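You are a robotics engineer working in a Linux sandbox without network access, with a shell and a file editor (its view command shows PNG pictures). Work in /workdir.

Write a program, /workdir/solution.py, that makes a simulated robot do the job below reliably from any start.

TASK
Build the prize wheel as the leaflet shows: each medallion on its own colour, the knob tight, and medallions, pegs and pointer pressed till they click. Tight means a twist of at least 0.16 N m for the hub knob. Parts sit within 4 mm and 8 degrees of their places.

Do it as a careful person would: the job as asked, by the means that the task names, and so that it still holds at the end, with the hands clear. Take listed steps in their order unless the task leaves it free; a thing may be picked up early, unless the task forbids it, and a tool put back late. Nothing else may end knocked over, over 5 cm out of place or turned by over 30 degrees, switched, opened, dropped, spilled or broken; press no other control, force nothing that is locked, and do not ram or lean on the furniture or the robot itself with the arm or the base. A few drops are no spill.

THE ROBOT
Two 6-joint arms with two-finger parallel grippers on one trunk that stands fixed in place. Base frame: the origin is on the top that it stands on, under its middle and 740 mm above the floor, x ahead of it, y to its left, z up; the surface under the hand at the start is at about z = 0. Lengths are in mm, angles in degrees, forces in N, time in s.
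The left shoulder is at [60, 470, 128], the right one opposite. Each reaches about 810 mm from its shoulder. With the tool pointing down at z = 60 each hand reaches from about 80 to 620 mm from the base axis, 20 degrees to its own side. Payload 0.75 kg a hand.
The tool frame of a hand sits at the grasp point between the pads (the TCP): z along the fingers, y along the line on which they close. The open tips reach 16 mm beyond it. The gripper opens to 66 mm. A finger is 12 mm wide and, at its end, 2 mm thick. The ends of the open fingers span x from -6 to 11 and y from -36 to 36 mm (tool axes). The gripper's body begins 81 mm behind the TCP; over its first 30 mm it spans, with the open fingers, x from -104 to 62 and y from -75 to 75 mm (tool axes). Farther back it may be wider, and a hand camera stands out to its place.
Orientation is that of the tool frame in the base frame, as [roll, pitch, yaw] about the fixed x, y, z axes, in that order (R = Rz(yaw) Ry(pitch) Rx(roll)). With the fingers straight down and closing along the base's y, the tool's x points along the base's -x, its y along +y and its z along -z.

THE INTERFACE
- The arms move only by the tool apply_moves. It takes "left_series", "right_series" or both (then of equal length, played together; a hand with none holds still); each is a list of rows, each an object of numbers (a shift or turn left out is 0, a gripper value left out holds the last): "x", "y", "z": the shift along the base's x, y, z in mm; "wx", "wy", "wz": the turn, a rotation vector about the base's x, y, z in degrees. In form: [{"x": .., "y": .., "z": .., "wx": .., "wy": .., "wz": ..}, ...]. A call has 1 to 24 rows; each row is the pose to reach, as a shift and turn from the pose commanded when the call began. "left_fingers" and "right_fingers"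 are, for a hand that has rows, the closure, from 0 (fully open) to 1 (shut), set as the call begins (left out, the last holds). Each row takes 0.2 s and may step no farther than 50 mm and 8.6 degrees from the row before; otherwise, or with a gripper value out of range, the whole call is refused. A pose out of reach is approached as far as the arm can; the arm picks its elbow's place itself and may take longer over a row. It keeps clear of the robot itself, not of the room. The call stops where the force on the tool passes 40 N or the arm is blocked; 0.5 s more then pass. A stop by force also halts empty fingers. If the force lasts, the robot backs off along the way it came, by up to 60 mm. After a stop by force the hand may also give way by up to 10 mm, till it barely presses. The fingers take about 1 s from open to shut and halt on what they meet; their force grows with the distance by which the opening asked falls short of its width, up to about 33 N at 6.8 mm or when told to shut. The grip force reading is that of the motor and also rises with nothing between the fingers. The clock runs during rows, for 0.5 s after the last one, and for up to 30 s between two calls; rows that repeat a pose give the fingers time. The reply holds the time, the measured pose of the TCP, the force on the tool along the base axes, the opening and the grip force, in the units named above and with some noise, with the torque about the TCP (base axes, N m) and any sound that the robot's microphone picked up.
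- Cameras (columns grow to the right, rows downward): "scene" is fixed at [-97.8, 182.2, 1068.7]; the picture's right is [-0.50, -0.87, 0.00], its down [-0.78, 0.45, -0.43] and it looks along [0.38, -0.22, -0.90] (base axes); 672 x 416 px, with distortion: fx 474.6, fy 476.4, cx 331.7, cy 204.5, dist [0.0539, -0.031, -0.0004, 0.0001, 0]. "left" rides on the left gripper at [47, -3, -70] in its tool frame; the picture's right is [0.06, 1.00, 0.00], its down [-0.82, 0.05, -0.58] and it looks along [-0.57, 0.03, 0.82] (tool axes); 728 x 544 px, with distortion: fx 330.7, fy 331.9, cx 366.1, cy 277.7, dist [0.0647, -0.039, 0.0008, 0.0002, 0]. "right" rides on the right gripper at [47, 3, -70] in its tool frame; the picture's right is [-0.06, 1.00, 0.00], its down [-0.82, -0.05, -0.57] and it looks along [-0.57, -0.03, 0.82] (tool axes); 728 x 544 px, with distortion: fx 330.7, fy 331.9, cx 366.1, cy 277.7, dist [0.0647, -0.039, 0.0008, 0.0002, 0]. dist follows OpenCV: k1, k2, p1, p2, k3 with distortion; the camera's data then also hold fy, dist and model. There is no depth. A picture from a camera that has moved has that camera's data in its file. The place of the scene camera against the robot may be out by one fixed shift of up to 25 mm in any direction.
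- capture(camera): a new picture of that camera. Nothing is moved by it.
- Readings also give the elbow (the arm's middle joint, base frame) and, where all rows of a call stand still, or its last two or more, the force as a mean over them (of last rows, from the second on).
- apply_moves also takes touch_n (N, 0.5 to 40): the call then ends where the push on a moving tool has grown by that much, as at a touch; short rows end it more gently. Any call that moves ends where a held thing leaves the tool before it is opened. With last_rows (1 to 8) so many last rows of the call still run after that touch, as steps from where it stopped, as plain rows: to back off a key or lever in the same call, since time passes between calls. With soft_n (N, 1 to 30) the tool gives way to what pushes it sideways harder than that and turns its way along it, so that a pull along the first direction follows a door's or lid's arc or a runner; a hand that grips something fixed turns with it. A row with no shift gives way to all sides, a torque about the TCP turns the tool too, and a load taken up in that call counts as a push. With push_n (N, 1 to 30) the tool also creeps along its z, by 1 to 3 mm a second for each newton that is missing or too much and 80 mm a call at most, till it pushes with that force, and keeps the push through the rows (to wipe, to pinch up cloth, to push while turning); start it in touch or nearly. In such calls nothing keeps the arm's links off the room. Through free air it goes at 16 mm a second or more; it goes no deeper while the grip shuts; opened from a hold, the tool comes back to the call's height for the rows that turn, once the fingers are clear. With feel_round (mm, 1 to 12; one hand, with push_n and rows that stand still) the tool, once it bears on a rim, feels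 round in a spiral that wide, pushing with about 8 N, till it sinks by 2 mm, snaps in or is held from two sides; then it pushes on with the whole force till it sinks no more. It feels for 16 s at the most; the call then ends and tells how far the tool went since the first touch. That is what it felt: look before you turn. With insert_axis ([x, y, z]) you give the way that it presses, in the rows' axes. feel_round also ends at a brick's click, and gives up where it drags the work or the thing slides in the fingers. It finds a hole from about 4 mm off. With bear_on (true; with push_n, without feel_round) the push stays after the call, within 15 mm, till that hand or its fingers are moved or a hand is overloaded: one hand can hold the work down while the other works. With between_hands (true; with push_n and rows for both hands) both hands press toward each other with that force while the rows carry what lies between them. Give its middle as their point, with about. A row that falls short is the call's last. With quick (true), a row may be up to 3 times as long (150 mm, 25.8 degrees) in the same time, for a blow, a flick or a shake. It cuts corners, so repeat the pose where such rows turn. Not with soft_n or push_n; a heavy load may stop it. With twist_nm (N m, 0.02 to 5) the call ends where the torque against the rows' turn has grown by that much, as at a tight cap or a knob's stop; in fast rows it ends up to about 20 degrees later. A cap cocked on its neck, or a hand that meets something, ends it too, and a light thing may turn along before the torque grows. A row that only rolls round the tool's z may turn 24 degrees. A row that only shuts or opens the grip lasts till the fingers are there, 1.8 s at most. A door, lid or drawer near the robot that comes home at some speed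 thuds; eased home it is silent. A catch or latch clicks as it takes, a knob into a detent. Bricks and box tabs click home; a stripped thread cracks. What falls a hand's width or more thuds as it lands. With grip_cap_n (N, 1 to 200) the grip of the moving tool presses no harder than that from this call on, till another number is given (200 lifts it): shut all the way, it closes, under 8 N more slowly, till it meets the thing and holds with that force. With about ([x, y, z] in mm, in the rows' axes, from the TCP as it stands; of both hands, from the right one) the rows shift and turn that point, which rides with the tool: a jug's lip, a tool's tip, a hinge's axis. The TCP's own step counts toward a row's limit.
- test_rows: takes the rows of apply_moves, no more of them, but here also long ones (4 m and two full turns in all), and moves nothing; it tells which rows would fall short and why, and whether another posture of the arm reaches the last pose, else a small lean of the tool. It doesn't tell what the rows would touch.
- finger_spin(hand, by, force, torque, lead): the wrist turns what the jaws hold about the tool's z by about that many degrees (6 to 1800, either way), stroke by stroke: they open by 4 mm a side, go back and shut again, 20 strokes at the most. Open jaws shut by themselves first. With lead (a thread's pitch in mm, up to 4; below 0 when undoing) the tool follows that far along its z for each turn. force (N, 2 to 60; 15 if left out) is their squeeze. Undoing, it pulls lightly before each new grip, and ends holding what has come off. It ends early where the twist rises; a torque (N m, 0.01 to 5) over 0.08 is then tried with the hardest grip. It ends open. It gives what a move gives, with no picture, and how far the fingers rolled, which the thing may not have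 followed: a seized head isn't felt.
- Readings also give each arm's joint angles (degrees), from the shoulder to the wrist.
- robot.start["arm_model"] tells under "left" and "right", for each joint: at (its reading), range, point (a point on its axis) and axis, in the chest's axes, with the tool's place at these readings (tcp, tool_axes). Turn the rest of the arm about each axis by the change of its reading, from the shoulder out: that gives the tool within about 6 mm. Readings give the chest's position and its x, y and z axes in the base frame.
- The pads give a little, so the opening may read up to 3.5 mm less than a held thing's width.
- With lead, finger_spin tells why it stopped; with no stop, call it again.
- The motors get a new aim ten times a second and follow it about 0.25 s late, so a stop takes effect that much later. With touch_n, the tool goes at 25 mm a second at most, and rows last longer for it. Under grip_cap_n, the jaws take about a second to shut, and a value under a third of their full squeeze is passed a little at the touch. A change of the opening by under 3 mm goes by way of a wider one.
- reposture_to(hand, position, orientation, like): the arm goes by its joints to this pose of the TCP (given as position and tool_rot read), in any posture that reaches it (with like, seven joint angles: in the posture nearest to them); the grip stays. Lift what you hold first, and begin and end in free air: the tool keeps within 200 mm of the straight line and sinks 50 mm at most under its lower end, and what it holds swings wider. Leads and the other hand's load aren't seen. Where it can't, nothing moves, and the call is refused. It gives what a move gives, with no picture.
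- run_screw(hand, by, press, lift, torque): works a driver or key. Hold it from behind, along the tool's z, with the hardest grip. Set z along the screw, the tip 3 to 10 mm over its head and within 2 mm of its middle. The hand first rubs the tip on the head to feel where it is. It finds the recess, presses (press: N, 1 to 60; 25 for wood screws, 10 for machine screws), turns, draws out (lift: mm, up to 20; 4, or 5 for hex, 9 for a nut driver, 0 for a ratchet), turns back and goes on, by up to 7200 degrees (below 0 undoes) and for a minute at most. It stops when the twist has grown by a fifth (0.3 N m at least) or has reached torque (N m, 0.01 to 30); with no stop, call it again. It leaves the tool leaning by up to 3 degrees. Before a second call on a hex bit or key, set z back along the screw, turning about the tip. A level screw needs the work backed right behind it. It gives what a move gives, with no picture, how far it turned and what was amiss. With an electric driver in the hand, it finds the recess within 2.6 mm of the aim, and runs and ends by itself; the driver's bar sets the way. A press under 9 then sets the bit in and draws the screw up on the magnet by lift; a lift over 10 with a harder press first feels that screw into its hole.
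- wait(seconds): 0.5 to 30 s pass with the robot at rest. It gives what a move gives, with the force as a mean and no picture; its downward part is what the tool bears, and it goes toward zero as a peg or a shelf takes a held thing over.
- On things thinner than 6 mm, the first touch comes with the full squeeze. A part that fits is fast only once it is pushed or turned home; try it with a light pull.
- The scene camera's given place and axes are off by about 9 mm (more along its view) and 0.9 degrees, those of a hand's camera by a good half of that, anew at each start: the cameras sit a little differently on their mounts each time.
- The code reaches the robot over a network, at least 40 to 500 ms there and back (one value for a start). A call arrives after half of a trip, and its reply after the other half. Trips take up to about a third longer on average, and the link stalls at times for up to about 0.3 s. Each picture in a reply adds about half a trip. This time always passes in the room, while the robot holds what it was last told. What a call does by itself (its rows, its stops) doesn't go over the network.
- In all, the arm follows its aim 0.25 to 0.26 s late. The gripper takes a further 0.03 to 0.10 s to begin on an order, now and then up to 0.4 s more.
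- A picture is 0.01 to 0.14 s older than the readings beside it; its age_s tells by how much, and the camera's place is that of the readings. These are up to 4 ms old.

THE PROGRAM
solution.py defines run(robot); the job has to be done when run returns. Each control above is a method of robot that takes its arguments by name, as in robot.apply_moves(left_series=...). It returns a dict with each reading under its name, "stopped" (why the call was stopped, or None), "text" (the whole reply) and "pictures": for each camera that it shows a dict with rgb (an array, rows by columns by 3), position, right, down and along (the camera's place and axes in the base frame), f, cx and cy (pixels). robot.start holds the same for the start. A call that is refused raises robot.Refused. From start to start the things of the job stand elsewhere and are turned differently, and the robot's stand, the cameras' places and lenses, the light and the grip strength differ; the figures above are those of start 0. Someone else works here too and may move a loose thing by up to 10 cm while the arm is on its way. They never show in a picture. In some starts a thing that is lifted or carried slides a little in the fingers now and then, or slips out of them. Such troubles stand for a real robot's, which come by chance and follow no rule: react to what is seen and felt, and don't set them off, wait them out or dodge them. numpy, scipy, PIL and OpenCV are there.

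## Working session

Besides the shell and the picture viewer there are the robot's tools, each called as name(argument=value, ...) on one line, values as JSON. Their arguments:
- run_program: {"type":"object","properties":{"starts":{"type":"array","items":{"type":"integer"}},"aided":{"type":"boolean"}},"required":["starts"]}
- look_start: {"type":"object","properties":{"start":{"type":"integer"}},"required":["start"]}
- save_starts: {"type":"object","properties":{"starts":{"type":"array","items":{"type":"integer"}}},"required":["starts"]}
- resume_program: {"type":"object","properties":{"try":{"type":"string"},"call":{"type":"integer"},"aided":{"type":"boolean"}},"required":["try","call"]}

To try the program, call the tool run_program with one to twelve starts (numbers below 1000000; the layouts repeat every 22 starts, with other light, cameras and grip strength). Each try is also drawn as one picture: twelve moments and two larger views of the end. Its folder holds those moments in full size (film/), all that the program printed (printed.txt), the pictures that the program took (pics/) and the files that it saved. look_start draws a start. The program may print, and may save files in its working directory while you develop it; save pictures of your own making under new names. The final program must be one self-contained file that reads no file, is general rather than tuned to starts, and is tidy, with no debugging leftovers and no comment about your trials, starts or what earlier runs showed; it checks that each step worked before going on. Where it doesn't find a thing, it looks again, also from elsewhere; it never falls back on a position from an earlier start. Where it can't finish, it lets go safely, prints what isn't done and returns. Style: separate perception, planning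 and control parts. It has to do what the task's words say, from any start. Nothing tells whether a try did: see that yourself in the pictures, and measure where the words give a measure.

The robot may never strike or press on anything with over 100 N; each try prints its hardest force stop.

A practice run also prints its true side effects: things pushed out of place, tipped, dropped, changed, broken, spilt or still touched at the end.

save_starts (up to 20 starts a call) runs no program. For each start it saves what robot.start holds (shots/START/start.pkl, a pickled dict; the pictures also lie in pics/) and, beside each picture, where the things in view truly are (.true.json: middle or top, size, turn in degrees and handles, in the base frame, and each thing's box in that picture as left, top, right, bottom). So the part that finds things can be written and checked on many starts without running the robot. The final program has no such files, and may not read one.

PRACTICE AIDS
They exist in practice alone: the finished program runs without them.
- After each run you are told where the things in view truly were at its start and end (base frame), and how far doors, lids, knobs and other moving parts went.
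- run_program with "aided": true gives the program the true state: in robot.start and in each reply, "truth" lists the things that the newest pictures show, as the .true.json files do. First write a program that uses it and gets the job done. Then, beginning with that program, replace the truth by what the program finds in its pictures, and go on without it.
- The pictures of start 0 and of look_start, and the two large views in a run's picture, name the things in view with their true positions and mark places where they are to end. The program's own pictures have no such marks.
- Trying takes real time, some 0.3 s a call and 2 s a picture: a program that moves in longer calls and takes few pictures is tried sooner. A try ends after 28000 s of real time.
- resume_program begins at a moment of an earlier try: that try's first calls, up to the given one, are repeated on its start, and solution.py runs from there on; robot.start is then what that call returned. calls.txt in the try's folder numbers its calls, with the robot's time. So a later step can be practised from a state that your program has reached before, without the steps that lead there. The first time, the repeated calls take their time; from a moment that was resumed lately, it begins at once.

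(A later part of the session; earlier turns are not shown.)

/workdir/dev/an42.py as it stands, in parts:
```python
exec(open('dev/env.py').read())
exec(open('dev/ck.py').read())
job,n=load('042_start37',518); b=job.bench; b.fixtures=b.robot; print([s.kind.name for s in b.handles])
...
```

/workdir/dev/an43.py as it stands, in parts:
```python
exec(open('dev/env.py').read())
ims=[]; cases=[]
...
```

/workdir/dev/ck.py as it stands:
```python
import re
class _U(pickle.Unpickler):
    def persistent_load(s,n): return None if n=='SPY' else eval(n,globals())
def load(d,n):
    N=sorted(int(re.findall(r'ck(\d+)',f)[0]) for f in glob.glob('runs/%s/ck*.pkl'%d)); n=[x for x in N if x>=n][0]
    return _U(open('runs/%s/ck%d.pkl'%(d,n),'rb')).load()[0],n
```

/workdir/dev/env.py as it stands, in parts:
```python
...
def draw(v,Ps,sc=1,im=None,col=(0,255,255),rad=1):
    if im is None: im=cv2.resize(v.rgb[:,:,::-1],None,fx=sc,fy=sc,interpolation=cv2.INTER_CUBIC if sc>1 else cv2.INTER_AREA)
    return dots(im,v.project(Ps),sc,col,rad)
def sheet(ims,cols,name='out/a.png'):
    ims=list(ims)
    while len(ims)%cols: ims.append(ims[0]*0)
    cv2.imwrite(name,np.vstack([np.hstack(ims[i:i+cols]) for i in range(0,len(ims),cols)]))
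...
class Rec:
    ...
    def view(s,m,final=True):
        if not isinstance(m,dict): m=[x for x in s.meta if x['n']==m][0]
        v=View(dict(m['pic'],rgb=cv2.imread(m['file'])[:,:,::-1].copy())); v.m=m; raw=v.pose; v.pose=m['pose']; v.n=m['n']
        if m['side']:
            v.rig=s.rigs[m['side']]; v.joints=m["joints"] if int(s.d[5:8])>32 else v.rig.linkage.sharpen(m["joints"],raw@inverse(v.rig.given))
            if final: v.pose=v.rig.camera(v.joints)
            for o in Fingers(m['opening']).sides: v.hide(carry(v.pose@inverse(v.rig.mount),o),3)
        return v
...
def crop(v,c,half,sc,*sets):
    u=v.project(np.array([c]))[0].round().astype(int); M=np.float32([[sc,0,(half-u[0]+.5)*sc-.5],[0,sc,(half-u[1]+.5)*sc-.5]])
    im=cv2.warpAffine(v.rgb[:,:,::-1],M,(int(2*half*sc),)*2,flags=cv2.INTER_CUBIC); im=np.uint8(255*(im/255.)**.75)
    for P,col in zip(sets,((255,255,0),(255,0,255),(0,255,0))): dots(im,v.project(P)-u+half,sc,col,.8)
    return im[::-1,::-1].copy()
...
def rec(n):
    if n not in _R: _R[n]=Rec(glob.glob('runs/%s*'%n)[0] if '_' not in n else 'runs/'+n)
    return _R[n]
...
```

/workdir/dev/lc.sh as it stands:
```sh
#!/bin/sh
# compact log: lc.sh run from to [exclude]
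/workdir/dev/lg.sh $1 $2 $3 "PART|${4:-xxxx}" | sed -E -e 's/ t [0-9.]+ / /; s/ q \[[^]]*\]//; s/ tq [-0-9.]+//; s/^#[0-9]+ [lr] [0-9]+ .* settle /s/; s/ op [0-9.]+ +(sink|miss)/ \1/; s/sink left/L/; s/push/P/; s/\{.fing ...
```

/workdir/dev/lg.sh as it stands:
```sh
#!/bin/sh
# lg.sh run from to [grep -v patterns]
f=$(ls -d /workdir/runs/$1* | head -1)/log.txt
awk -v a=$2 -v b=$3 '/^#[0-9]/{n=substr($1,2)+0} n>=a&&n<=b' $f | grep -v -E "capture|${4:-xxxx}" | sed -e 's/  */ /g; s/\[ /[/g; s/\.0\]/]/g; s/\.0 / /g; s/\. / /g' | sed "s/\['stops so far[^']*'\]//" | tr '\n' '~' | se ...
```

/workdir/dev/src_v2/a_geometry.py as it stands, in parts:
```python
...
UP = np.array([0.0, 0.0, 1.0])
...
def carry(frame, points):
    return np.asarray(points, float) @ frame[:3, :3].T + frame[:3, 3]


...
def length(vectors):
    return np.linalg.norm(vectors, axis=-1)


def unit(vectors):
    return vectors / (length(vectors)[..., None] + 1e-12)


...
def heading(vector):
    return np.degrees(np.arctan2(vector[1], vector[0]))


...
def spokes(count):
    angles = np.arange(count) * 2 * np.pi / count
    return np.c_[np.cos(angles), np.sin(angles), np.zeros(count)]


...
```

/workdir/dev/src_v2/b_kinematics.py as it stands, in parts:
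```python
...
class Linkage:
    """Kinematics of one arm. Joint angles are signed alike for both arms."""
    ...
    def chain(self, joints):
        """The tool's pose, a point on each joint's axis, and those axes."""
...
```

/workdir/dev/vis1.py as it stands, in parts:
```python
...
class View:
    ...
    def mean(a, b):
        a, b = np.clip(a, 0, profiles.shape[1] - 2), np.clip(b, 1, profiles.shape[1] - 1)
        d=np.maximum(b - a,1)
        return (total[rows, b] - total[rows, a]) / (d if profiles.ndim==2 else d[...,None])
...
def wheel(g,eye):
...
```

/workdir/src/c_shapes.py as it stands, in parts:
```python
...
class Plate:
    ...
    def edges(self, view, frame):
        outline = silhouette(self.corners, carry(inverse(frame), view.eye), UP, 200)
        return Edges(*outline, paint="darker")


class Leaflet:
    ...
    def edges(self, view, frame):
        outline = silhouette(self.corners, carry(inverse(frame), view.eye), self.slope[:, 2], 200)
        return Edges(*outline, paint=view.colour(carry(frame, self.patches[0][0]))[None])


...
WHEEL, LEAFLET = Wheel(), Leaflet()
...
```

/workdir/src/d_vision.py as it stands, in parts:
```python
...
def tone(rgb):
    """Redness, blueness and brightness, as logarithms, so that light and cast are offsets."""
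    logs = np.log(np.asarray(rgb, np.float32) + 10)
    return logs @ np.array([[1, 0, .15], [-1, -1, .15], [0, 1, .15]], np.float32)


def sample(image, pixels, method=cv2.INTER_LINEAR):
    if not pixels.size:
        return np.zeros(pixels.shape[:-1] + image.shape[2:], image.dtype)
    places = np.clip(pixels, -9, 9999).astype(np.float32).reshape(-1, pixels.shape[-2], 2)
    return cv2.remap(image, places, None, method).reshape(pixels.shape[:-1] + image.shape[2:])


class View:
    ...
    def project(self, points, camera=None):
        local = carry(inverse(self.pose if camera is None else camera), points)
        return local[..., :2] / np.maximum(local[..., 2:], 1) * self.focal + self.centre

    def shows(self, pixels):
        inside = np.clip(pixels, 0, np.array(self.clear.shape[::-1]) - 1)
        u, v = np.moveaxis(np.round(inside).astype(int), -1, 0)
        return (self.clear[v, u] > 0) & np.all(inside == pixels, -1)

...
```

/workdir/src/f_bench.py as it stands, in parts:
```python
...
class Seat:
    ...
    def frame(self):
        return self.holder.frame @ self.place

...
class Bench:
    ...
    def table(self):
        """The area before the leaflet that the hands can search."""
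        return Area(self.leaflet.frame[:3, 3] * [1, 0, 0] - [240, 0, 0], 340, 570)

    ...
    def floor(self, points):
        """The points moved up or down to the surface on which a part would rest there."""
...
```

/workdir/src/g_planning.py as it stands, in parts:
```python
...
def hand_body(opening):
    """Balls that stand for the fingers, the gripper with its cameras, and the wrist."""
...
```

run_program(starts=[2,6,37,51,52,57], aided=true)

```text
start 2: the program ran to its end; ended at 1180 s after 541 calls; force stops 0; side effects: none; picture: runs/047_start2/film.png
truly, at the start (base frame, mm): wheel base middle [266.0, -21.0, 45.0], turned -90.0 degrees; nylon bearing middle [344.0, -530.0, 6.0], turned -73.0 degrees; prize wheel middle [261.0, 300.0, 20.0], turned -95.0 degrees; long spacer middle [116.0, -252.0, 29.0], turned -9.0 degrees; red medallion middle [233.0, -313.0, 15.0], turned 5.0 degrees; yellow medallion middle [67.0, -190.0, 11.0], turned -25.0 degrees; green medallion middle [417.0, -236.0, 11.0], turned 171.0 degrees; blue medallion middle [414.0, -50.0, 11.0], turned -163.0 degrees; white medallion middle [306.0, -305.0, 15.0], turned -5.0 degrees; hub knob middle [412.0, -183.0, 9.0], turned -72.0 degrees; black medallion middle [343.0, -223.0, 15.0], turned 38.0 degrees; brass peg middle [125.0, -125.0, 15.0], turned 129.0 degrees; brass peg middle [408.0, -302.0, 15.0], turned 82.0 degrees; brass peg middle [309.0, -346.0, 19.0], turned -171.0 degrees; brass peg middle [232.0, -376.0, 19.0], turned 102.0 degrees; brass peg middle [204.0, -233.0, 19.0], turned -141.0 degrees
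truly, at the end (base frame, mm): wheel base middle [266.0, -21.0, 45.0], turned -90.0 degrees; prize wheel middle [267.0, -1.0, 50.0], turned -120.0 degrees; long spacer middle [315.0, 31.0, 51.0], turned -34.0 degrees; red medallion middle [236.0, -223.0, 17.0], turned 38.0 degrees; green medallion middle [264.0, -242.0, 17.0], turned 101.0 degrees; blue medallion middle [470.0, -268.0, 11.0], turned 162.0 degrees; white medallion middle [233.0, -340.0, 17.0], turned 5.0 degrees; hub knob middle [133.0, 63.0, 16.0], turned 161.0 degrees; black medallion middle [212.0, -211.0, 15.0], turned 4.0 degrees; brass peg middle [140.0, -136.0, 6.0], turned 83.0 degrees; brass peg middle [408.0, -302.0, 15.0], turned 82.0 degrees; brass peg middle [309.0, -346.0, 19.0], turned -171.0 degrees; brass peg middle [232.0, -376.0, 19.0], turned 102.0 degrees; brass peg middle [257.0, -64.0, 48.0], turned 160.0 degrees; red pointer middle [299.0, -414.0, 16.0], turned -127.0 degrees; fittings tray middle [263.0, -310.0, 7.0], turned -90.0 degrees
knob [192.8 30.5 42.0] [133.0, 63.0, 16.0] 90
setback stopped in row 9 (right hand): the held thing left the tool;
red m [226.0 -185.7 4.0] [236.0, -221.0, 17.0] 90
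yello [223.3 -296.2 4.0] [212.0, -294.0, 15.0] 0
green [300.2 -236.5 4.0] [264.0, -242.0, 17.0] 90
blue  [386.4 -228.5 0.0] [395.0, -222.0, 11.0] 0
white [220.8 -324.6 4.0] [233.0, -340.0, 17.0] 90
black [198.7 -176.6 4.0] [212.0, -211.0, 15.0] 180
space [314.6 43.9 42.0] [315.0, 31.0, 51.0] 90
peg [182.8 -125.5 22.0] [140.0, -136.0, 6.0] 90
peg [288.1 -82.6 42.0] [257.0, -64.0, 48.0] 90
DONE
calls 541 real 803 robot 669 cpu 91 mem 316

start 6: the program ran to its end; ended at 569 s after 266 calls; force stops 0; side effects: none; picture: runs/047_start6/film.png
truly, at the start (base frame, mm): wheel base middle [368.0, 43.0, 45.0], turned -87.0 degrees; nylon bearing middle [363.0, -352.0, 10.0], turned -90.0 degrees; prize wheel middle [353.0, 342.0, 20.0], turned -99.0 degrees; long spacer middle [397.0, -228.0, 33.0], turned -127.0 degrees; red medallion middle [432.0, -463.0, 11.0], turned -12.0 degrees; yellow medallion middle [430.0, -179.0, 15.0], turned 14.0 degrees; green medallion middle [497.0, -196.0, 11.0], turned 29.0 degrees; blue medallion middle [516.0, -374.0, 11.0], turned 68.0 degrees; white medallion middle [142.0, -230.0, 11.0], turned -21.0 degrees; hub knob middle [237.0, -467.0, 9.0], turned -124.0 degrees; black medallion middle [140.0, -140.0, 11.0], turned -151.0 degrees; brass peg middle [280.0, -303.0, 19.0], turned -9.0 degrees; brass peg middle [273.0, -354.0, 19.0], turned -84.0 degrees; brass peg middle [272.0, -266.0, 10.0], turned -89.0 degrees; brass peg middle [431.0, -282.0, 19.0], turned 73.0 degrees; brass peg middle [521.0, -259.0, 15.0], turned 156.0 degrees
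truly, at the end (base frame, mm): wheel base middle [368.0, 43.0, 45.0], turned -87.0 degrees; nylon bearing middle [367.0, 64.0, 28.0], turned -11.0 degrees; prize wheel middle [353.0, 342.0, 20.0], turned -99.0 degrees; long spacer middle [397.0, -228.0, 33.0], turned -127.0 degrees; red medallion middle [432.0, -463.0, 11.0], turned -12.0 degrees; yellow medallion middle [430.0, -179.0, 15.0], turned 14.0 degrees; green medallion middle [497.0, -196.0, 11.0], turned 29.0 degrees; blue medallion middle [516.0, -374.0, 11.0], turned 68.0 degrees; white medallion middle [142.0, -230.0, 11.0], turned -21.0 degrees; hub knob middle [237.0, -467.0, 9.0], turned -124.0 degrees; black medallion middle [140.0, -140.0, 11.0], turned -151.0 degrees; brass peg middle [280.0, -303.0, 19.0], turned -9.0 degrees; brass peg middle [273.0, -354.0, 19.0], turned -84.0 degrees; brass peg middle [272.0, -266.0, 10.0], turned -89.0 degrees; brass peg middle [431.0, -282.0, 19.0], turned 73.0 degrees; brass peg middle [521.0, -259.0, 15.0], turned 156.0 degrees
setback: the wheel is not where it was seen
   at 165
setback: the wheel is not where it was seen
   at 173
setback: the wheel is not where it was seen
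   at 181
setback: the wheel is not where it was seen
   at 191
setback: the wheel is not where it was seen
   at 201
setback: the wheel is not where it was seen
   at 211
setback: the wheel is not where it was seen
   at 220
setback: the wheel is not where it was seen
   at 229
setback: the wheel is not where it was seen
   at 238
setback: the wheel is not where it was seen
   at 247
setback: the wheel is not where it was seen
   at 256
setback: the wheel is not where it was seen
   at 266
Traceback (most recent call last):
  File "solution.py", line 2456, in run
    main(job); print('DONE')
    ~~~~^^^^^
  File "solution.py", line 2466, in main
    for k in range(2): job.fit_one(b.due)
                       ~~~~~~~~~~~^^^^^^^
  File "solution.py", line 2312, in fit_one
    self.persist(advance)
    ~~~~~~~~~~~~^^^^^^^^^
  File "solution.py", line 2298, in persist
    raise Setback("too many setbacks")
<run_path>.Setback: too many setbacks

calls 266 real 419 robot 321 cpu 83 mem 297

start 37: the program ran to its end; ended at 912 s after 511 calls; force stops 0; side effects: none; picture: runs/047_start37/film.png
truly, at the start (base frame, mm): wheel base middle [308.0, 90.0, 45.0], turned -90.0 degrees; nylon bearing middle [467.0, -214.0, 6.0], turned -139.0 degrees; prize wheel middle [346.0, 390.0, 20.0], turned -74.0 degrees; long spacer middle [387.0, -201.0, 33.0], turned -120.0 degrees; red medallion middle [210.0, -371.0, 11.0], turned 139.0 degrees; yellow medallion middle [155.0, -139.0, 11.0], turned -130.0 degrees; green medallion middle [482.0, -296.0, 11.0], turned -168.0 degrees; blue medallion middle [384.0, -151.0, 15.0], turned -1.0 degrees; white medallion middle [282.0, -325.0, 15.0], turned -177.0 degrees; hub knob middle [75.0, -199.0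, 9.0], turned -31.0 degrees; black medallion middle [127.0, -330.0, 11.0], turned 69.0 degrees; brass peg middle [392.0, -233.0, 19.0], turned -12.0 degrees; brass peg middle [219.0, -55.0, 15.0], turned -176.0 degrees; brass peg middle [122.0, -201.0, 15.0], turned 18.0 degrees; brass peg middle [404.0, -276.0, 10.0], turned -90.0 degrees; brass peg middle [329.0, -431.0, 15.0], turned -42.0 degrees
truly, at the end (base frame, mm): wheel base middle [308.0, 90.0, 45.0], turned -90.0 degrees; prize wheel middle [308.0, 110.0, 50.0], turned -119.0 degrees; long spacer middle [403.0, -162.0, 13.0], turned 149.0 degrees; yellow medallion middle [355.0, -226.0, 17.0], turned 178.0 degrees; green medallion middle [302.0, 79.0, 57.0], turned -126.0 degrees; blue medallion middle [383.0, -150.0, 15.0], turned 0.0 degrees; white medallion middle [448.0, 15.0, 13.0], turned -88.0 degrees; hub knob middle [325.0, -229.0, 13.0], turned -47.0 degrees; black medallion middle [289.0, -151.0, 15.0], turned 59.0 degrees; brass peg middle [404.0, -246.0, 10.0], turned 45.0 degrees; brass peg middle [308.0, 43.0, 48.0], turned -53.0 degrees; brass peg middle [122.0, -201.0, 15.0], turned 18.0 degrees; brass peg middle [405.0, -276.0, 10.0], turned -90.0 degrees; brass peg middle [299.0, -179.0, 10.0], turned 87.0 degrees; brass peg middle [155.0, -220.0, 15.0], turned 88.0 degrees; red pointer middle [161.0, 111.0, 12.0], turned -71.0 degrees
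knob [322.0 -226.6 4.0] [325.0, -230.0, 13.0] 0
no truth pointer
point [175.5 60.3 0.0] [175.47  60.31   0.  ] -1
red m [290.0 -277.1 4.0] [286.0, -291.0, 15.0] 0
yello [344.7 -217.4 4.0] [354.0, -227.0, 17.0] 90
green [303.3 64.9 42.0] [302.0, 79.0, 57.0] 80
setback the right hand does not get to its place
white [340.6 43.1 42.0] [448.0, 15.0, 13.0] 90
black [290.3 -150.8 4.0] [289.0, -152.0, 15.0] 0
setback the spacer is not where it was seen
peg [288.8 53.4 42.0] [308.0, 43.0, 48.0] 90
peg [300.8 -186.6 4.0] [299.0, -179.0, 10.0] 90
DONE
calls 511 real 698 robot 546 cpu 104 mem 320

start 51: the program ran to its end; ended at 1030 s after 539 calls; force stops 0; side effects: none; picture: runs/047_start51/film.png
truly, at the start (base frame, mm): wheel base middle [358.0, 40.0, 45.0], turned -90.0 degrees; nylon bearing middle [529.0, -441.0, 6.0], turned 155.0 degrees; prize wheel middle [408.0, 336.0, 20.0], turned -73.0 degrees; long spacer middle [463.0, -344.0, 33.0], turned 28.0 degrees; red medallion middle [198.0, -354.0, 11.0], turned 22.0 degrees; yellow medallion middle [202.0, -177.0, 11.0], turned -141.0 degrees; green medallion middle [211.0, -430.0, 11.0], turned 5.0 degrees; blue medallion middle [213.0, -291.0, 11.0], turned -86.0 degrees; white medallion middle [529.0, -342.0, 11.0], turned 79.0 degrees; hub knob middle [411.0, -438.0, 9.0], turned -152.0 degrees; black medallion middle [344.0, -251.0, 15.0], turned 64.0 degrees; brass peg middle [175.0, -275.0, 15.0], turned 107.0 degrees; brass peg middle [506.0, -208.0, 15.0], turned 89.0 degrees; brass peg middle [204.0, -56.0, 15.0], turned 162.0 degrees; brass peg middle [318.0, -201.0, 19.0], turned 32.0 degrees; brass peg middle [355.0, -415.0, 15.0], turned 141.0 degrees
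truly, at the end (base frame, mm): wheel base middle [358.0, 40.0, 45.0], turned -90.0 degrees; prize wheel middle [358.0, 60.0, 50.0], turned -105.0 degrees; long spacer middle [241.0, -7.0, 29.0], turned 81.0 degrees; red medallion middle [288.0, -213.0, 15.0], turned 14.0 degrees; yellow medallion middle [199.0, 39.0, 13.0], turned -147.0 degrees; green medallion middle [134.0, 29.0, 13.0], turned 115.0 degrees; blue medallion middle [237.0, -88.0, 11.0], turned -56.0 degrees; white medallion middle [368.0, -133.0, 17.0], turned -148.0 degrees; hub knob middle [326.0, 52.0, 57.0], turned -149.0 degrees; black medallion middle [387.0, -299.0, 15.0], turned 42.0 degrees; brass peg middle [421.0, -280.0, 10.0], turned 142.0 degrees; brass peg middle [506.0, -208.0, 15.0], turned 89.0 degrees; brass peg middle [204.0, -56.0, 15.0], turned 162.0 degrees; brass peg middle [335.0, -194.0, 10.0], turned 113.0 degrees; brass peg middle [328.0, -99.0, 6.0], turned 89.0 degrees; brass peg middle [297.0, -302.0, 10.0], turned -135.0 degrees
knob [324.0 54.2 42.0] [326.0, 52.0, 57.0] 8
no truth pointer
point [273.0 53.8 42.0] [272.98  53.81  42.  ] -1
red m [285.0 -206.3 4.0] [288.0, -213.0, 15.0] 0
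yello [220.5 26.3 0.0] [198.0, 39.0, 13.0] 90
green [157.2 23.6 0.0] [134.0, 29.0, 13.0] 90
blue  [234.8 -75.9 0.0] [237.0, -88.0, 11.0] 0
white [291.8 -134.1 4.0] [368.0, -133.0, 17.0] 90
black [399.8 -290.0 4.0] [387.0, -299.0, 15.0] 0
space [245.0 3.0 0.0] [241.0, -7.0, 29.0] 0
peg [351.0 -87.9 0.0] [328.0, -99.0, 6.0] 90
peg [410.1 -250.7 4.0] [421.0, -280.0, 10.0] 90
DONE
calls 539 real 720 robot 583 cpu 94 mem 318

start 52: the program ran to its end; ended at 1116 s after 551 calls; force stops 0; side effects: none; picture: runs/047_start52/film.png
truly, at the start (base frame, mm): wheel base middle [358.0, 90.0, 45.0], turned -90.0 degrees; nylon bearing middle [131.0, -274.0, 6.0], turned -103.0 degrees; prize wheel middle [365.0, 389.0, 20.0], turned -72.0 degrees; long spacer middle [438.0, -167.0, 33.0], turned -62.0 degrees; red medallion middle [267.0, -407.0, 11.0], turned 162.0 degrees; yellow medallion middle [506.0, 101.0, 11.0], turned -173.0 degrees; green medallion middle [388.0, -88.0, 15.0], turned -81.0 degrees; blue medallion middle [506.0, -30.0, 11.0], turned 1.0 degrees; white medallion middle [353.0, -275.0, 15.0], turned 88.0 degrees; hub knob middle [526.0, -202.0, 9.0], turned -43.0 degrees; black medallion middle [186.0, -199.0, 11.0], turned 162.0 degrees; brass peg middle [314.0, -135.0, 19.0], turned 58.0 degrees; brass peg middle [289.0, -305.0, 19.0], turned -13.0 degrees; brass peg middle [341.0, -171.0, 19.0], turned -20.0 degrees; brass peg middle [462.0, -299.0, 19.0], turned -161.0 degrees; brass peg middle [515.0, -123.0, 15.0], turned -37.0 degrees
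truly, at the end (base frame, mm): wheel base middle [358.0, 90.0, 45.0], turned -90.0 degrees; prize wheel middle [358.0, 110.0, 50.0], turned -105.0 degrees; long spacer middle [211.0, 22.0, 29.0], turned -32.0 degrees; red medallion middle [411.0, -49.0, 13.0], turned 87.0 degrees; yellow medallion middle [216.0, -107.0, 13.0], turned 147.0 degrees; green medallion middle [162.0, -208.0, 13.0], turned -68.0 degrees; blue medallion middle [354.0, -146.0, 15.0], turned 7.0 degrees; white medallion middle [183.0, 11.0, 11.0], turned 128.0 degrees; hub knob middle [200.0, -329.0, 9.0], turned -156.0 degrees; black medallion middle [376.0, -290.0, 17.0], turned -148.0 degrees; brass peg middle [314.0, -135.0, 19.0], turned 58.0 degrees; brass peg middle [191.0, -207.0, 6.0], turned -32.0 degrees; brass peg middle [462.0, -299.0, 19.0], turned -161.0 degrees; brass peg middle [360.0, -202.0, 10.0], turned -75.0 degrees; brass peg middle [219.0, -226.0, 6.0], turned 84.0 degrees; red pointer middle [231.0, -169.0, 12.0], turned -89.0 degrees
knob [248.4 -325.1 0.0] [200.0, -329.0, 9.0] 180
no truth pointer
point [242.2 -224.3 0.0] [ 242.18 -224.26    0.  ] -1
red m [405.4 -73.1 4.0] [411.0, -49.0, 13.0] 90
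yello [235.5 -84.4 0.0] [216.0, -107.0, 13.0] 90
green [177.9 -195.0 0.0] [162.0, -208.0, 13.0] 90
blue  [363.1 -157.4 4.0] [354.0, -146.0, 15.0] 0
white [188.0 -14.1 0.0] [183.0, 11.0, 11.0] 0
black [393.7 -310.3 4.0] [376.0, -290.0, 17.0] 90
space [216.1 29.0 0.0] [211.0, 22.0, 29.0] 0
peg [197.1 -195.0 0.0] [191.0, -207.0, 6.0] 90
peg [349.0 -205.6 4.0] [360.0, -202.0, 10.0] 90
DONE
calls 551 real 770 robot 637 cpu 87 mem 321

start 57: the program ran to its end; ended at 941 s after 526 calls; force stops 0; side effects: wheel green is still touched; picture: runs/047_start57/film.png
truly, at the start (base frame, mm): wheel base middle [258.0, 90.0, 45.0], turned -90.0 degrees; nylon bearing middle [31.0, -233.0, 6.0], turned 132.0 degrees; prize wheel middle [255.0, 389.0, 20.0], turned -80.0 degrees; long spacer middle [397.0, 150.0, 29.0], turned -8.0 degrees; red medallion middle [234.0, -431.0, 11.0], turned -96.0 degrees; yellow medallion middle [353.0, -129.0, 15.0], turned 178.0 degrees; green medallion middle [417.0, -389.0, 11.0], turned 164.0 degrees; blue medallion middle [409.0, -4.0, 11.0], turned -113.0 degrees; white medallion middle [201.0, -325.0, 15.0], turned -127.0 degrees; hub knob middle [297.0, -307.0, 13.0], turned 9.0 degrees; black medallion middle [399.0, 65.0, 11.0], turned 83.0 degrees; brass peg middle [125.0, -183.0, 15.0], turned 86.0 degrees; brass peg middle [178.0, -80.0, 19.0], turned -179.0 degrees; brass peg middle [88.0, -60.0, 15.0], turned -56.0 degrees; brass peg middle [289.0, -221.0, 19.0], turned -59.0 degrees; brass peg middle [416.0, -430.0, 15.0], turned -73.0 degrees
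truly, at the end (base frame, mm): wheel base middle [258.0, 90.0, 45.0], turned -90.0 degrees; prize wheel middle [258.0, 110.0, 50.0], turned -119.0 degrees; long spacer middle [313.0, -92.0, 13.0], turned 74.0 degrees; red medallion middle [180.0, -303.0, 18.0], turned 10.0 degrees; yellow medallion middle [251.0, -133.0, 17.0], turned -73.0 degrees; green medallion middle [46.0, 32.0, 16.0], turned -100.0 degrees; blue medallion middle [256.0, -83.0, 15.0], turned -142.0 degrees; white medallion middle [311.0, -225.0, 17.0], turned 32.0 degrees; hub knob middle [306.0, -144.0, 13.0], turned 52.0 degrees; black medallion middle [213.0, 84.0, 56.0], turned 116.0 degrees; brass peg middle [125.0, -183.0, 15.0], turned 86.0 degrees; brass peg middle [178.0, -80.0, 19.0], turned -179.0 degrees; brass peg middle [269.0, -218.0, 10.0], turned -62.0 degrees; brass peg middle [289.0, -221.0, 19.0], turned -59.0 degrees; brass peg middle [289.0, -170.0, 19.0], turned -39.0 degrees; brass peg middle [419.0, -289.0, 15.0], turned -153.0 degrees
knob [300.6 -123.8 4.0] [306.0, -144.0, 13.0] 0
no truth pointer
point [359.6 -287.7 4.0] [ 359.56 -287.69    4.  ] -1
red m [174.8 -313.4 4.0] [181.0, -304.0, 18.0] 23
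yello [278.6 -120.6 4.0] [251.0, -133.0, 17.0] 90
green [181.1 104.2 42.0] [45.0, 32.0, 16.0] 129
blue  [370.0 -72.9 4.0] [256.0, -83.0, 15.0] 0
white [345.8 -269.9 4.0] [311.0, -225.0, 17.0] 90
black [203.6 70.3 42.0] [213.0, 84.0, 56.0] 88
space [272.2 -118.5 4.0] [313.0, -92.0, 13.0] 90
peg [284.2 -206.7 4.0] [269.0, -218.0, 10.0] 90
peg [294.4 -166.6 4.0] [289.0, -170.0, 19.0] 0
DONE
calls 526 real 709 robot 572 cpu 89 mem 313
```

```bash
cd /workdir && dev/lc.sh 047_start6 1 32 | cut -c1-260; dev/lc.sh 047_start6 156 166 | cut -c1-300; python3 - <<'E'
exec(open('dev/env.py').read())
exec(open('dev/ck.py').read())
R=rec('047_start6'); job,n=load('047_start6',150); b=job.bench; print(b.wheel.frame[:3,3],heading(b.wheel.frame[:,0]),job.arms[0].rig.values)
ims=[]
for m in [m for m in R.meta if m['side']=='left' and 158<m['n']<166][-1:]+[m for m in R.meta if m['side']=='left'][:2]+R.meta[:1]:
    v=R.view(m); ims.append(cv2.resize(draw(v,carry(b.wheel.frame,WHEEL.edges(v,b.wheel.frame).points)),(728,544)))
sheet(ims,2)
E
```

```text
#1 l 4 go
#2 r 3 go sight Plate doubt 57.4 m 167 sh 0.82 [-8.5 6.7 10.3 -0.1 -0.1 -0] sight Plate doubt 50.5 m 171 sh 0.83 [-2.5 4.4 4.2 -0.2 -0.3 -0.5] sight Wheel doubt 48.5 m 22 sh 0.13 [9.5 -27.4 -0.5 -0 0.1 11.9] sight Leaflet doubt 48.6 m 117 sh 0.57 [-6.7 2.2 12.
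#4 l 6 go s[0 -0.2 -1.2]
 fingers 0.82 sight Wheel doubt 60.8 m 16 sh 0.07 [-11.6 -133.6 -7.7 -7.9 3.6 5.3] sight Plate doubt 61.3 m 39 sh 0.26 [68 149.1 77.4 11 -6.3 0.2]
#7 l 15 go s[-3.1 1 0.9] sight Plate doubt 51.2 m 117 sh 0.76 [-3.8 8.1 0.5 -1.3 1.6 3.3] sight Leaflet doubt 6.6 m 62 sh 0.61 [2 -3.1 5.4 -0.5 -1.3 0.4]
#10 l 8 go s[2 0.5 0.6] sight Plate doubt 3.7 m 100 sh 0.78 [1.5 2.3 -1.5 0 0.6 0.1] sight Leaflet doubt 3.5 m 55 sh 0.68 [2.5 -1.4 2 -0.3 -0.4 0.2]
#13 l 13 go s[0.6 -0.3 -1.7] sight Plate doubt 3.5 m 66 sh 0.52 [3.1 -1.7 2.7 -0.1 0.5 -0.2] sight Plate doubt 5.9 m 138 sh 0.81 [2.7 -1.4 0.7 0 0.9 0.2]
#16 l 12 go s[1.7 -1.5 0.6] sight Plate doubt 2.7 m 99 sh 0.71 [1.3 -0.5 -0.9 0.1 -0.1 0.2] sight Plate doubt 3.7 m 121 sh 0.82 [0.6 1.1 2.1 -0.2 0 0.1]
#19 l 23 go
#20 r 13 go s[0.8 -1.7 2]
 fingers 0.83 sight Plate doubt 49.1 m 121 sh 0.69 [4.3 0.8 -2.5 -0.2 1.3 -1] sight Leaflet doubt 3.8 m 66 sh 0.63 [-0.2 0.7 2.6 0.3 -0.5 0.5]
#23 r 17 go s[-0.9 0.3 -3.7] sight Plate doubt 6.2 m 130 sh 0.83 [0.6 0.9 -3.1 0.3 0.6 -0.3]
#26 r 5 go s[0.8 2 0] sight Plate doubt 2.6 m 79 sh 0.79 [0.1 -0.4 1 0.2 0.1 -0] sight Plate doubt 3.1 m 58 sh 0.80 [1.7 -0.5 1 0.1 -0.1 -0.2]
#29 r 7 go s[-0.7 0.4 -0.1] sight Plate doubt 2.6 m 112 sh 0.83 [0.1 0 0.2 0 0.1 -0.1]
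#32 r 8 go
 CONFIRM 0.60 [0.6 -0.2 1.4 0.4 -0 0.3] ERR [-0.1 0.7 0.1] tilt 0/0
LEG #156 wheel [415.2 549.2 20] up 1 cost 0.2 ('left', -10, 0) op 56 56 seat [366.3 65 34] turn 0
#157 r 21 go
#158 l 15 go s[0.8 -0.1 2] sight Plate doubt 5.1 m 67 sh 0.75 [-0.7 0.1 -1.8 0.1 0 -0.2] guide bearing 0.78 [0.6 0.5 0] guide axle 0.80 [-0.3 -0.4 0]
#161 l 16 go s[-1 1 -0.5] sight Wheel doubt 9.3 m 8 sh 0.02 [4.6 2 0 0 -0 -1.5]
#164 l 20 go sight Plate doubt 3.5 m 166 sh 0.81 [-0.8 -0.3 -0.8 0 0 0.1] sight Plate doubt 75.3 m 167 sh 0.81 [-0.1 -1.1 -2.2 0.1 0.1 0.1] sight Plate doubt 3.5 m 171 sh 0.83 [-0.1 1 -0.2 0 -0 0.1] sight Plate doubt 75.3 m 171 sh 0.83 [-0.3 1.4 0.1 0 -0 0.1] sight Wheel doubt 3.5 m 11 sh 0.07 [0.3 
SETBACK #165 the wheel is not where it was seen
LEG #165 wheel [415.2 549.2 20] up 1 cost 0.5 ('left', -10, 0) op 56 56 seat [365.9 65.1 34] turn 0
#166 l 15 go
[415.16 549.17   4.  ] 24.859330560501707 [-0.48  0.   -0.44  1.84  0.67  2.91  0.    0.21  0.12  0.28  0.16 -0.   -0.1   4.21  9.1   0.11  0.47 -0.02]
```

View /workdir/out/a.png

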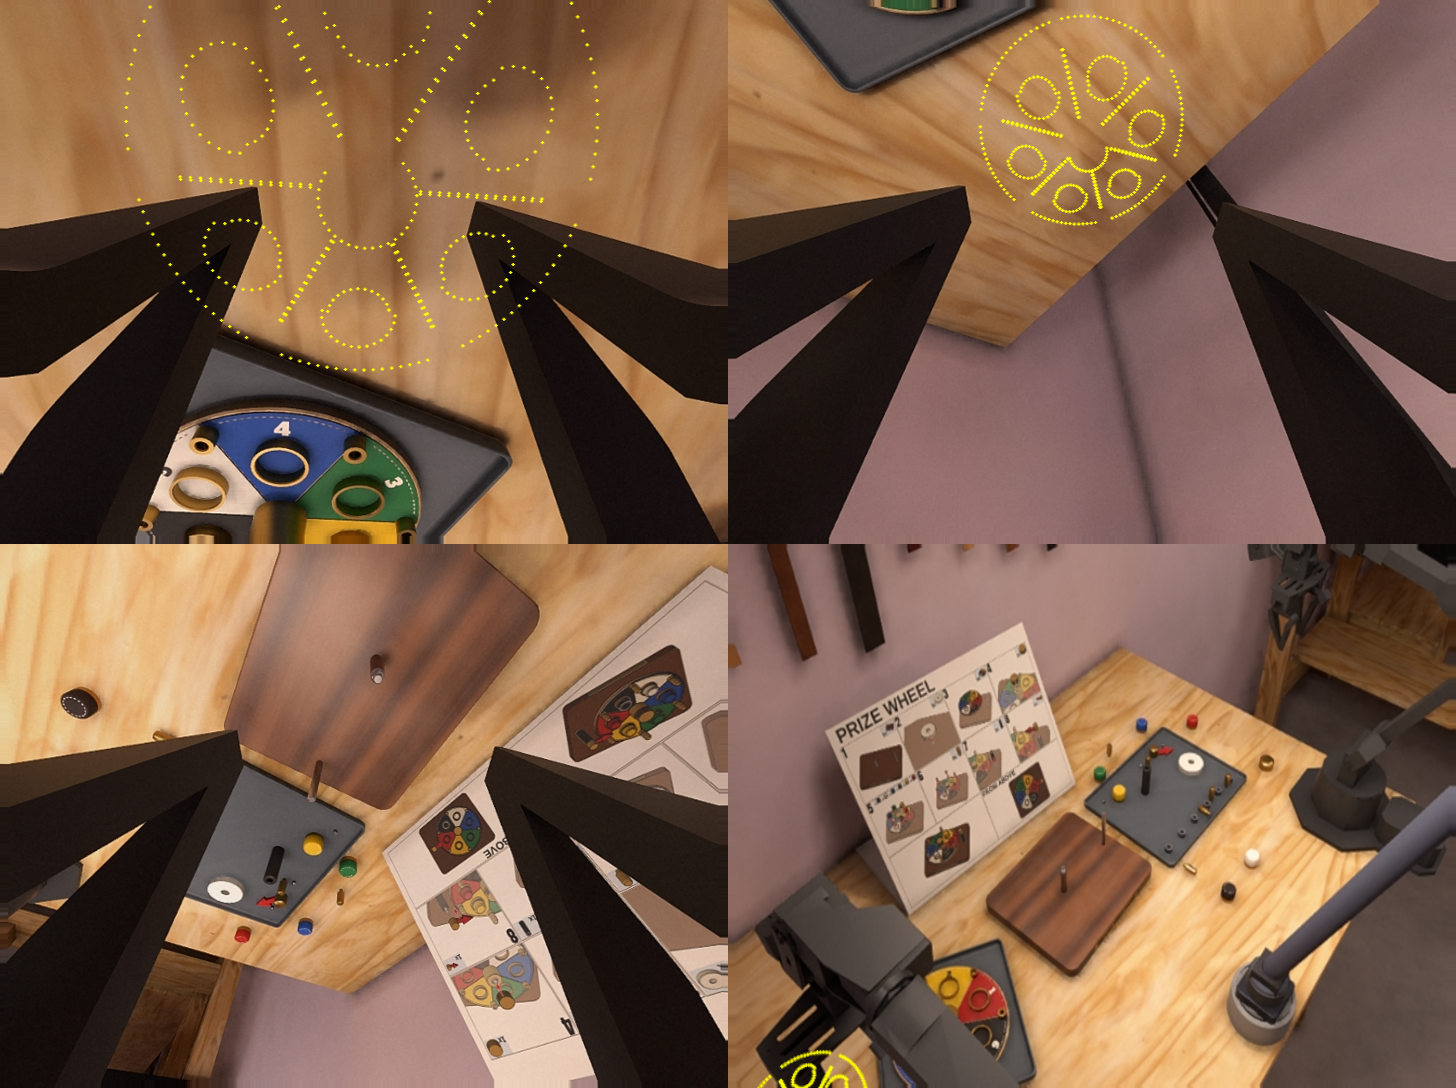

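```bash
cd /workdir && cat > dev/an44.py <<'E'
exec(open('dev/env.py').read())
C={}
for f in glob.glob('shots/*/pics/000_scene.json')+glob.glob('runs/*/pics/000_scene.json'):
    s=int(f.split('/')[1].split('start')[-1]); C[s]=np.array(json.load(open(f))['position'])
for l in range(22): print(l,[(s,C[s].round().astype(int).tolist()) for s in sorted(C) if s%22==l][:3])
st=pickle.load(open('shots/0/start.pkl','rb')); L=Linkage(st['arm_model']['left'],st['chest position'])
def balls(q):
    tool,P,_=L.chain(q); B=hand_body(66)
    return np.vstack([np.c_[carry(tool,B[:,:3]),B[:,3]+12],np.c_[np.linspace(P[0],P[2],12),[35]*12],np.c_[np.linspace(P[2],P[3],12),[45]*12]])
for q in ([5,-30,112,0,98,0],[15,-30,112,0,98,0],[15,-50,130,0,100,0],[30,-50,130,0,100,0],[45,-50,130,0,100,0],[70,-50,130,0,100,0],[30,-60,135,0,105,0],[45,-60,135,0,105,0],[20,-40,122,0,98,0],[20,-40,122,0,98,20],[25,-45,126,0,99,25],[30,-50,130,0,100,30]):
    B=balls(np.array(q,float)); H=[]; pole=[]
    for s,c in C.items():
        T=json.load(open('shots/%d/pics/000_scene.true.json'%(s%22)))['things']; w=[t for t in T if t['name']=='prize wheel'][0]['centre']; b=T[0]['centre']
        P=np.vstack([spokes(24)*r+w for r in (50,90,125)]); d=unit(P-c); r=B[:,:3]-c
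        H.append(np.mean((length(np.cross(d[:,None],r))<B[:,3]).any(1))); pole.append(np.min(length(B[:,:2]-[b[0],b[1]+660])-B[:,3])+12-15)
    print(q,L.tool(q)[:3,3].round(),np.sort(H)[-6:],'pole',np.round(min(pole)))
E
python3 dev/an44.py
```

```text
0 [(0, [-98, 182, 1069]), (22, [86, 164, 1120])]
1 [(1, [43, 89, 1067]), (23, [-20, -53, 1048]), (45, [76, 58, 1078])]
2 [(2, [-25, -136, 1087]), (24, [17, 1, 1095])]
3 [(3, [-261, -190, 1394]), (25, [-132, -179, 1066])]
4 [(4, [-120, -2, 1090]), (26, [-114, 106, 1082])]
5 [(5, [-11, 178, 1101]), (27, [-33, 200, 1091]), (49, [-44, 264, 1074])]
6 [(6, [-133, 560, 858]), (28, [-53, 189, 1072])]
7 [(7, [-263, 14, 1397]), (29, [41, -93, 1126]), (51, [-236, -120, 1402])]
8 [(8, [-98, -148, 1408]), (52, [-71, -129, 1414])]
9 [(9, [-293, 119, 1412]), (31, [20, 0, 1152])]
10 [(10, [-62, -137, 1461])]
11 [(11, [8, 39, 1146])]
12 [(12, [59, -24, 1066])]
13 [(13, [-104, 0, 1087]), (57, [-28, -14, 1108])]
14 [(14, [20, -20, 1156])]
15 [(15, [27, 130, 1114]), (37, [2, 28, 1113]), (103, [28, -54, 1116])]
16 [(16, [-34, -179, 1092]), (38, [-618, 832, 834])]
17 [(17, [-106, 53, 1070])]
18 [(18, [57, 106, 1091]), (40, [-175, -240, 1362]), (62, [-159, 550, 816])]
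19 [(19, [-159, 39, 1101])]
20 [(20, [-86, 87, 1448]), (108, [-26, 19, 1101])]
21 [(21, [-290, -573, 714]), (43, [-201, -507, 839])]
[5, -30, 112, 0, 98, 0] [258. 487. 260.] [0.08 0.12 0.18 0.38 0.75 0.81] pole 57.0
[15, -30, 112, 0, 98, 0] [252. 521. 260.] [0.01 0.03 0.06 0.36 0.64 0.82] pole 17.0
[15, -50, 130, 0, 100, 0] [160. 497. 219.] [0.04 0.06 0.11 0.28 0.61 0.74] pole 55.0
[30, -50, 130, 0, 100, 0] [150. 522. 219.] [0.   0.   0.04 0.31 0.49 0.65] pole 29.0
[45, -50, 130, 0, 100, 0] [133. 543. 219.] [0.   0.   0.   0.38 0.39 0.62] pole 32.0
[70, -50, 130, 0, 100, 0] [ 95. 567. 219.] [0.   0.   0.   0.25 0.6  0.61] pole 74.0
[30, -60, 135, 0, 105, 0] [112. 500. 207.] [0.   0.   0.03 0.46 0.5  0.69] pole 73.0
[45, -60, 135, 0, 105, 0] [102. 512. 207.] [0.   0.   0.   0.4  0.62 0.65] pole 76.0
[20, -40, 122, 0, 98, 0] [201. 521. 238.] [0.   0.04 0.07 0.21 0.56 0.78] pole 27.0
[20, -40, 122, 0, 98, 20] [201. 521. 238.] [0.   0.01 0.06 0.21 0.56 0.78] pole 33.0
[25, -45, 126, 0, 99, 25] [174. 523. 229.] [0.   0.01 0.04 0.24 0.51 0.74] pole 50.0
[30, -50, 130, 0, 100, 30] [150. 522. 219.] [0.   0.   0.03 0.31 0.49 0.65] pole 56.0
```

```bash
cd /workdir && cat > dev/an45.py <<'E'
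exec(open('dev/env.py').read())
exec(open('dev/ck.py').read())
def changes(before,after,floor):
    change=tone(cv2.GaussianBlur(after.rgb,(0,0),.8))-tone(cv2.GaussianBlur(before.rgb,(0,0),.8))
    change=length(change-cv2.GaussianBlur(change,(0,0),12))
    s=sample(change,after.project(floor+8*UP)); s=gaussian_filter(s,1.8)-gaussian_filter(s,6)
    peaks=(s==maximum_filter(s,11))&(s>.02)
    o=np.argsort(-s[peaks]); return floor[peaks][o],s[peaks][o],s
ims=[]
for d in ['047_start2','047_start37','047_start51','047_start52','047_start57']:
    R=rec(d); job,_=load(d,100); b=job.bench
    cells=b.table.cells(4); cells=b.floor(cells.reshape(-1,3)).reshape(cells.shape)
    for name,t,n0,n1,ns,fl in pickle.load(open('runs/%s/cases.pkl'%d,'rb')):
        P,S,s=changes(R.view(n0),R.view(n1),cells); e=length((P-t['centre'])[:,:2]); i=np.argmin(e)
        print(d[9:],name[:6],t['tilt'],'rank',i,'err %.0f'%e[i],'s %.2f'%S[i],len(S),S[:5])
        if name in('knob','pointer','peg'): ims.append(np.uint8(np.clip(s*2500,0,255)))
sheet(ims,5)
E
python3 dev/an45.py
```

```text
2 knob 90 rank 0 err 13 s 0.24 12 [0.24 0.14 0.07 0.05 0.04]
2 red me 90 rank 1 err 5 s 0.53 2 [0.53 0.53]
2 yellow 0 rank 0 err 4 s 0.56 8 [0.56 0.27 0.09 0.06 0.06]
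2 green  90 rank 1 err 9 s 0.36 8 [0.43 0.36 0.1  0.09 0.08]
2 blue m 0 rank 0 err 10 s 0.56 5 [0.56 0.52 0.04 0.04 0.02]
2 white  90 rank 0 err 2 s 0.24 7 [0.24 0.18 0.08 0.08 0.08]
2 black  180 rank 2 err 9 s 0.34 6 [0.57 0.56 0.34 0.18 0.14]
2 spacer 90 rank 0 err 10 s 0.30 3 [0.3  0.2  0.02]
2 peg 90 rank 0 err 4 s 0.12 9 [0.12 0.1  0.06 0.06 0.06]
2 peg 90 rank 0 err 7 s 0.33 4 [0.33 0.08 0.03 0.02]
37 knob 0 rank 0 err 5 s 0.37 3 [0.37 0.19 0.02]
37 pointe -1 rank 1 err 64 s 0.20 2 [0.48 0.2 ]
37 red me 0 rank 0 err 6 s 0.57 3 [0.57 0.48 0.04]
37 yellow 90 rank 0 err 6 s 0.60 5 [0.6  0.35 0.17 0.11 0.08]
37 green  80 rank 0 err 7 s 0.72 2 [0.72 0.45]
37 white  90 rank 0 err 8 s 0.21 3 [0.21 0.21 0.02]
37 black  0 rank 1 err 11 s 0.15 3 [0.29 0.15 0.03]
37 peg 90 rank 0 err 8 s 0.22 2 [0.22 0.1 ]
37 peg 90 rank 0 err 3 s 0.24 4 [0.24 0.16 0.04 0.02]
51 knob 8 rank 0 err 5 s 0.32 15 [0.32 0.22 0.13 0.09 0.09]
51 pointe -1 rank 1 err 99 s 0.39 11 [0.5  0.39 0.05 0.05 0.05]
51 red me 0 rank 0 err 4 s 0.57 7 [0.57 0.48 0.15 0.07 0.06]
51 yellow 90 rank 0 err 4 s 0.41 12 [0.41 0.3  0.1  0.06 0.06]
51 green  90 rank 1 err 1 s 0.37 11 [0.43 0.37 0.07 0.06 0.05]
51 blue m 0 rank 1 err 8 s 0.47 13 [0.55 0.47 0.14 0.1  0.1 ]
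51 white  90 rank 0 err 8 s 0.25 13 [0.25 0.13 0.08 0.07 0.07]
51 black  0 rank 0 err 6 s 0.20 7 [0.2  0.19 0.03 0.03 0.03]
51 spacer 0 rank 1 err 2 s 0.18 2 [0.24 0.18]
51 peg 90 rank 1 err 7 s 0.10 7 [0.16 0.1  0.03 0.03 0.03]
51 peg 90 rank 0 err 3 s 0.20 12 [0.2  0.11 0.09 0.08 0.07]
52 knob 180 rank 1 err 6 s 0.18 8 [0.25 0.18 0.1  0.09 0.05]
52 pointe -1 rank 2 err 25 s 0.05 5 [0.48 0.2  0.05 0.03 0.03]
52 red me 90 rank 1 err 3 s 0.43 4 [0.48 0.43 0.03 0.02]
52 yellow 90 rank 1 err 2 s 0.33 6 [0.44 0.33 0.05 0.05 0.03]
52 green  90 rank 1 err 2 s 0.33 3 [0.36 0.33 0.03]
52 blue m 0 rank 1 err 4 s 0.31 8 [0.51 0.31 0.08 0.07 0.07]
52 white  0 rank 1 err 4 s 0.19 4 [0.19 0.19 0.05 0.04]
52 black  90 rank 1 err 7 s 0.24 6 [0.24 0.24 0.09 0.07 0.05]
52 spacer 0 rank 0 err 8 s 0.20 3 [0.2  0.19 0.03]
52 peg 90 rank 1 err 3 s 0.09 5 [0.14 0.09 0.08 0.06 0.04]
52 peg 90 rank 0 err 2 s 0.20 5 [0.2  0.11 0.02 0.02 0.02]
57 knob 0 rank 1 err 6 s 0.37 3 [0.37 0.37 0.02]
57 pointe -1 rank 1 err 6 s 0.29 3 [0.4  0.29 0.03]
57 red me 23 rank 1 err 3 s 0.49 3 [0.51 0.49 0.03]
57 yellow 90 rank 1 err 5 s 0.53 3 [0.63 0.53 0.02]
57 green  129 rank 1 err 9 s 0.26 4 [0.45 0.26 0.02 0.02]
57 blue m 0 rank 1 err 4 s 0.29 2 [0.53 0.29]
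57 white  90 rank 0 err 7 s 0.24 3 [0.24 0.18 0.02]
57 black  88 rank 0 err 7 s 0.31 4 [0.31 0.28 0.03 0.03]
57 spacer 90 rank 2 err 15 s 0.10 5 [0.23 0.11 0.1  0.04 0.02]
57 peg 90 rank 0 err 1 s 0.18 3 [0.18 0.07 0.03]
57 peg 0 rank 1 err 7 s 0.14 2 [0.17 0.14]
```

```bash
cd /workdir && python3 - <<'E'
exec(open('dev/env.py').read())
ims=[]
for d,c in [('047_start37',(161,111,12)),('047_start52',(231,-169,12)),('047_start57',(362,-290,14)),('047_start2',(299,-414,16))]:
    R=rec(d); cs=pickle.load(open('runs/%s/cases.pkl'%d,'rb')); n1=cs[1][3]; c=np.array(c,float); k=0
    for m in sorted([m for m in R.meta if m['side'] and m['n']>n1],key=lambda m:length(m['pose'][:3,3]-c)):
        v=R.view(m)
        if v.shows(v.project(c+spokes(8)*20)).all():
            ims.append(cv2.resize(crop(v,c,80,2),(320,320))); k+=1
            if k==4: break
    while k<4: ims.append(ims[0]*0); k+=1
    print([t for t in R.meta[-1]['truth'] if 'pointer' in t['name']])
sheet(ims,4)
E
```

```text
[]
[]
[]
[]
```

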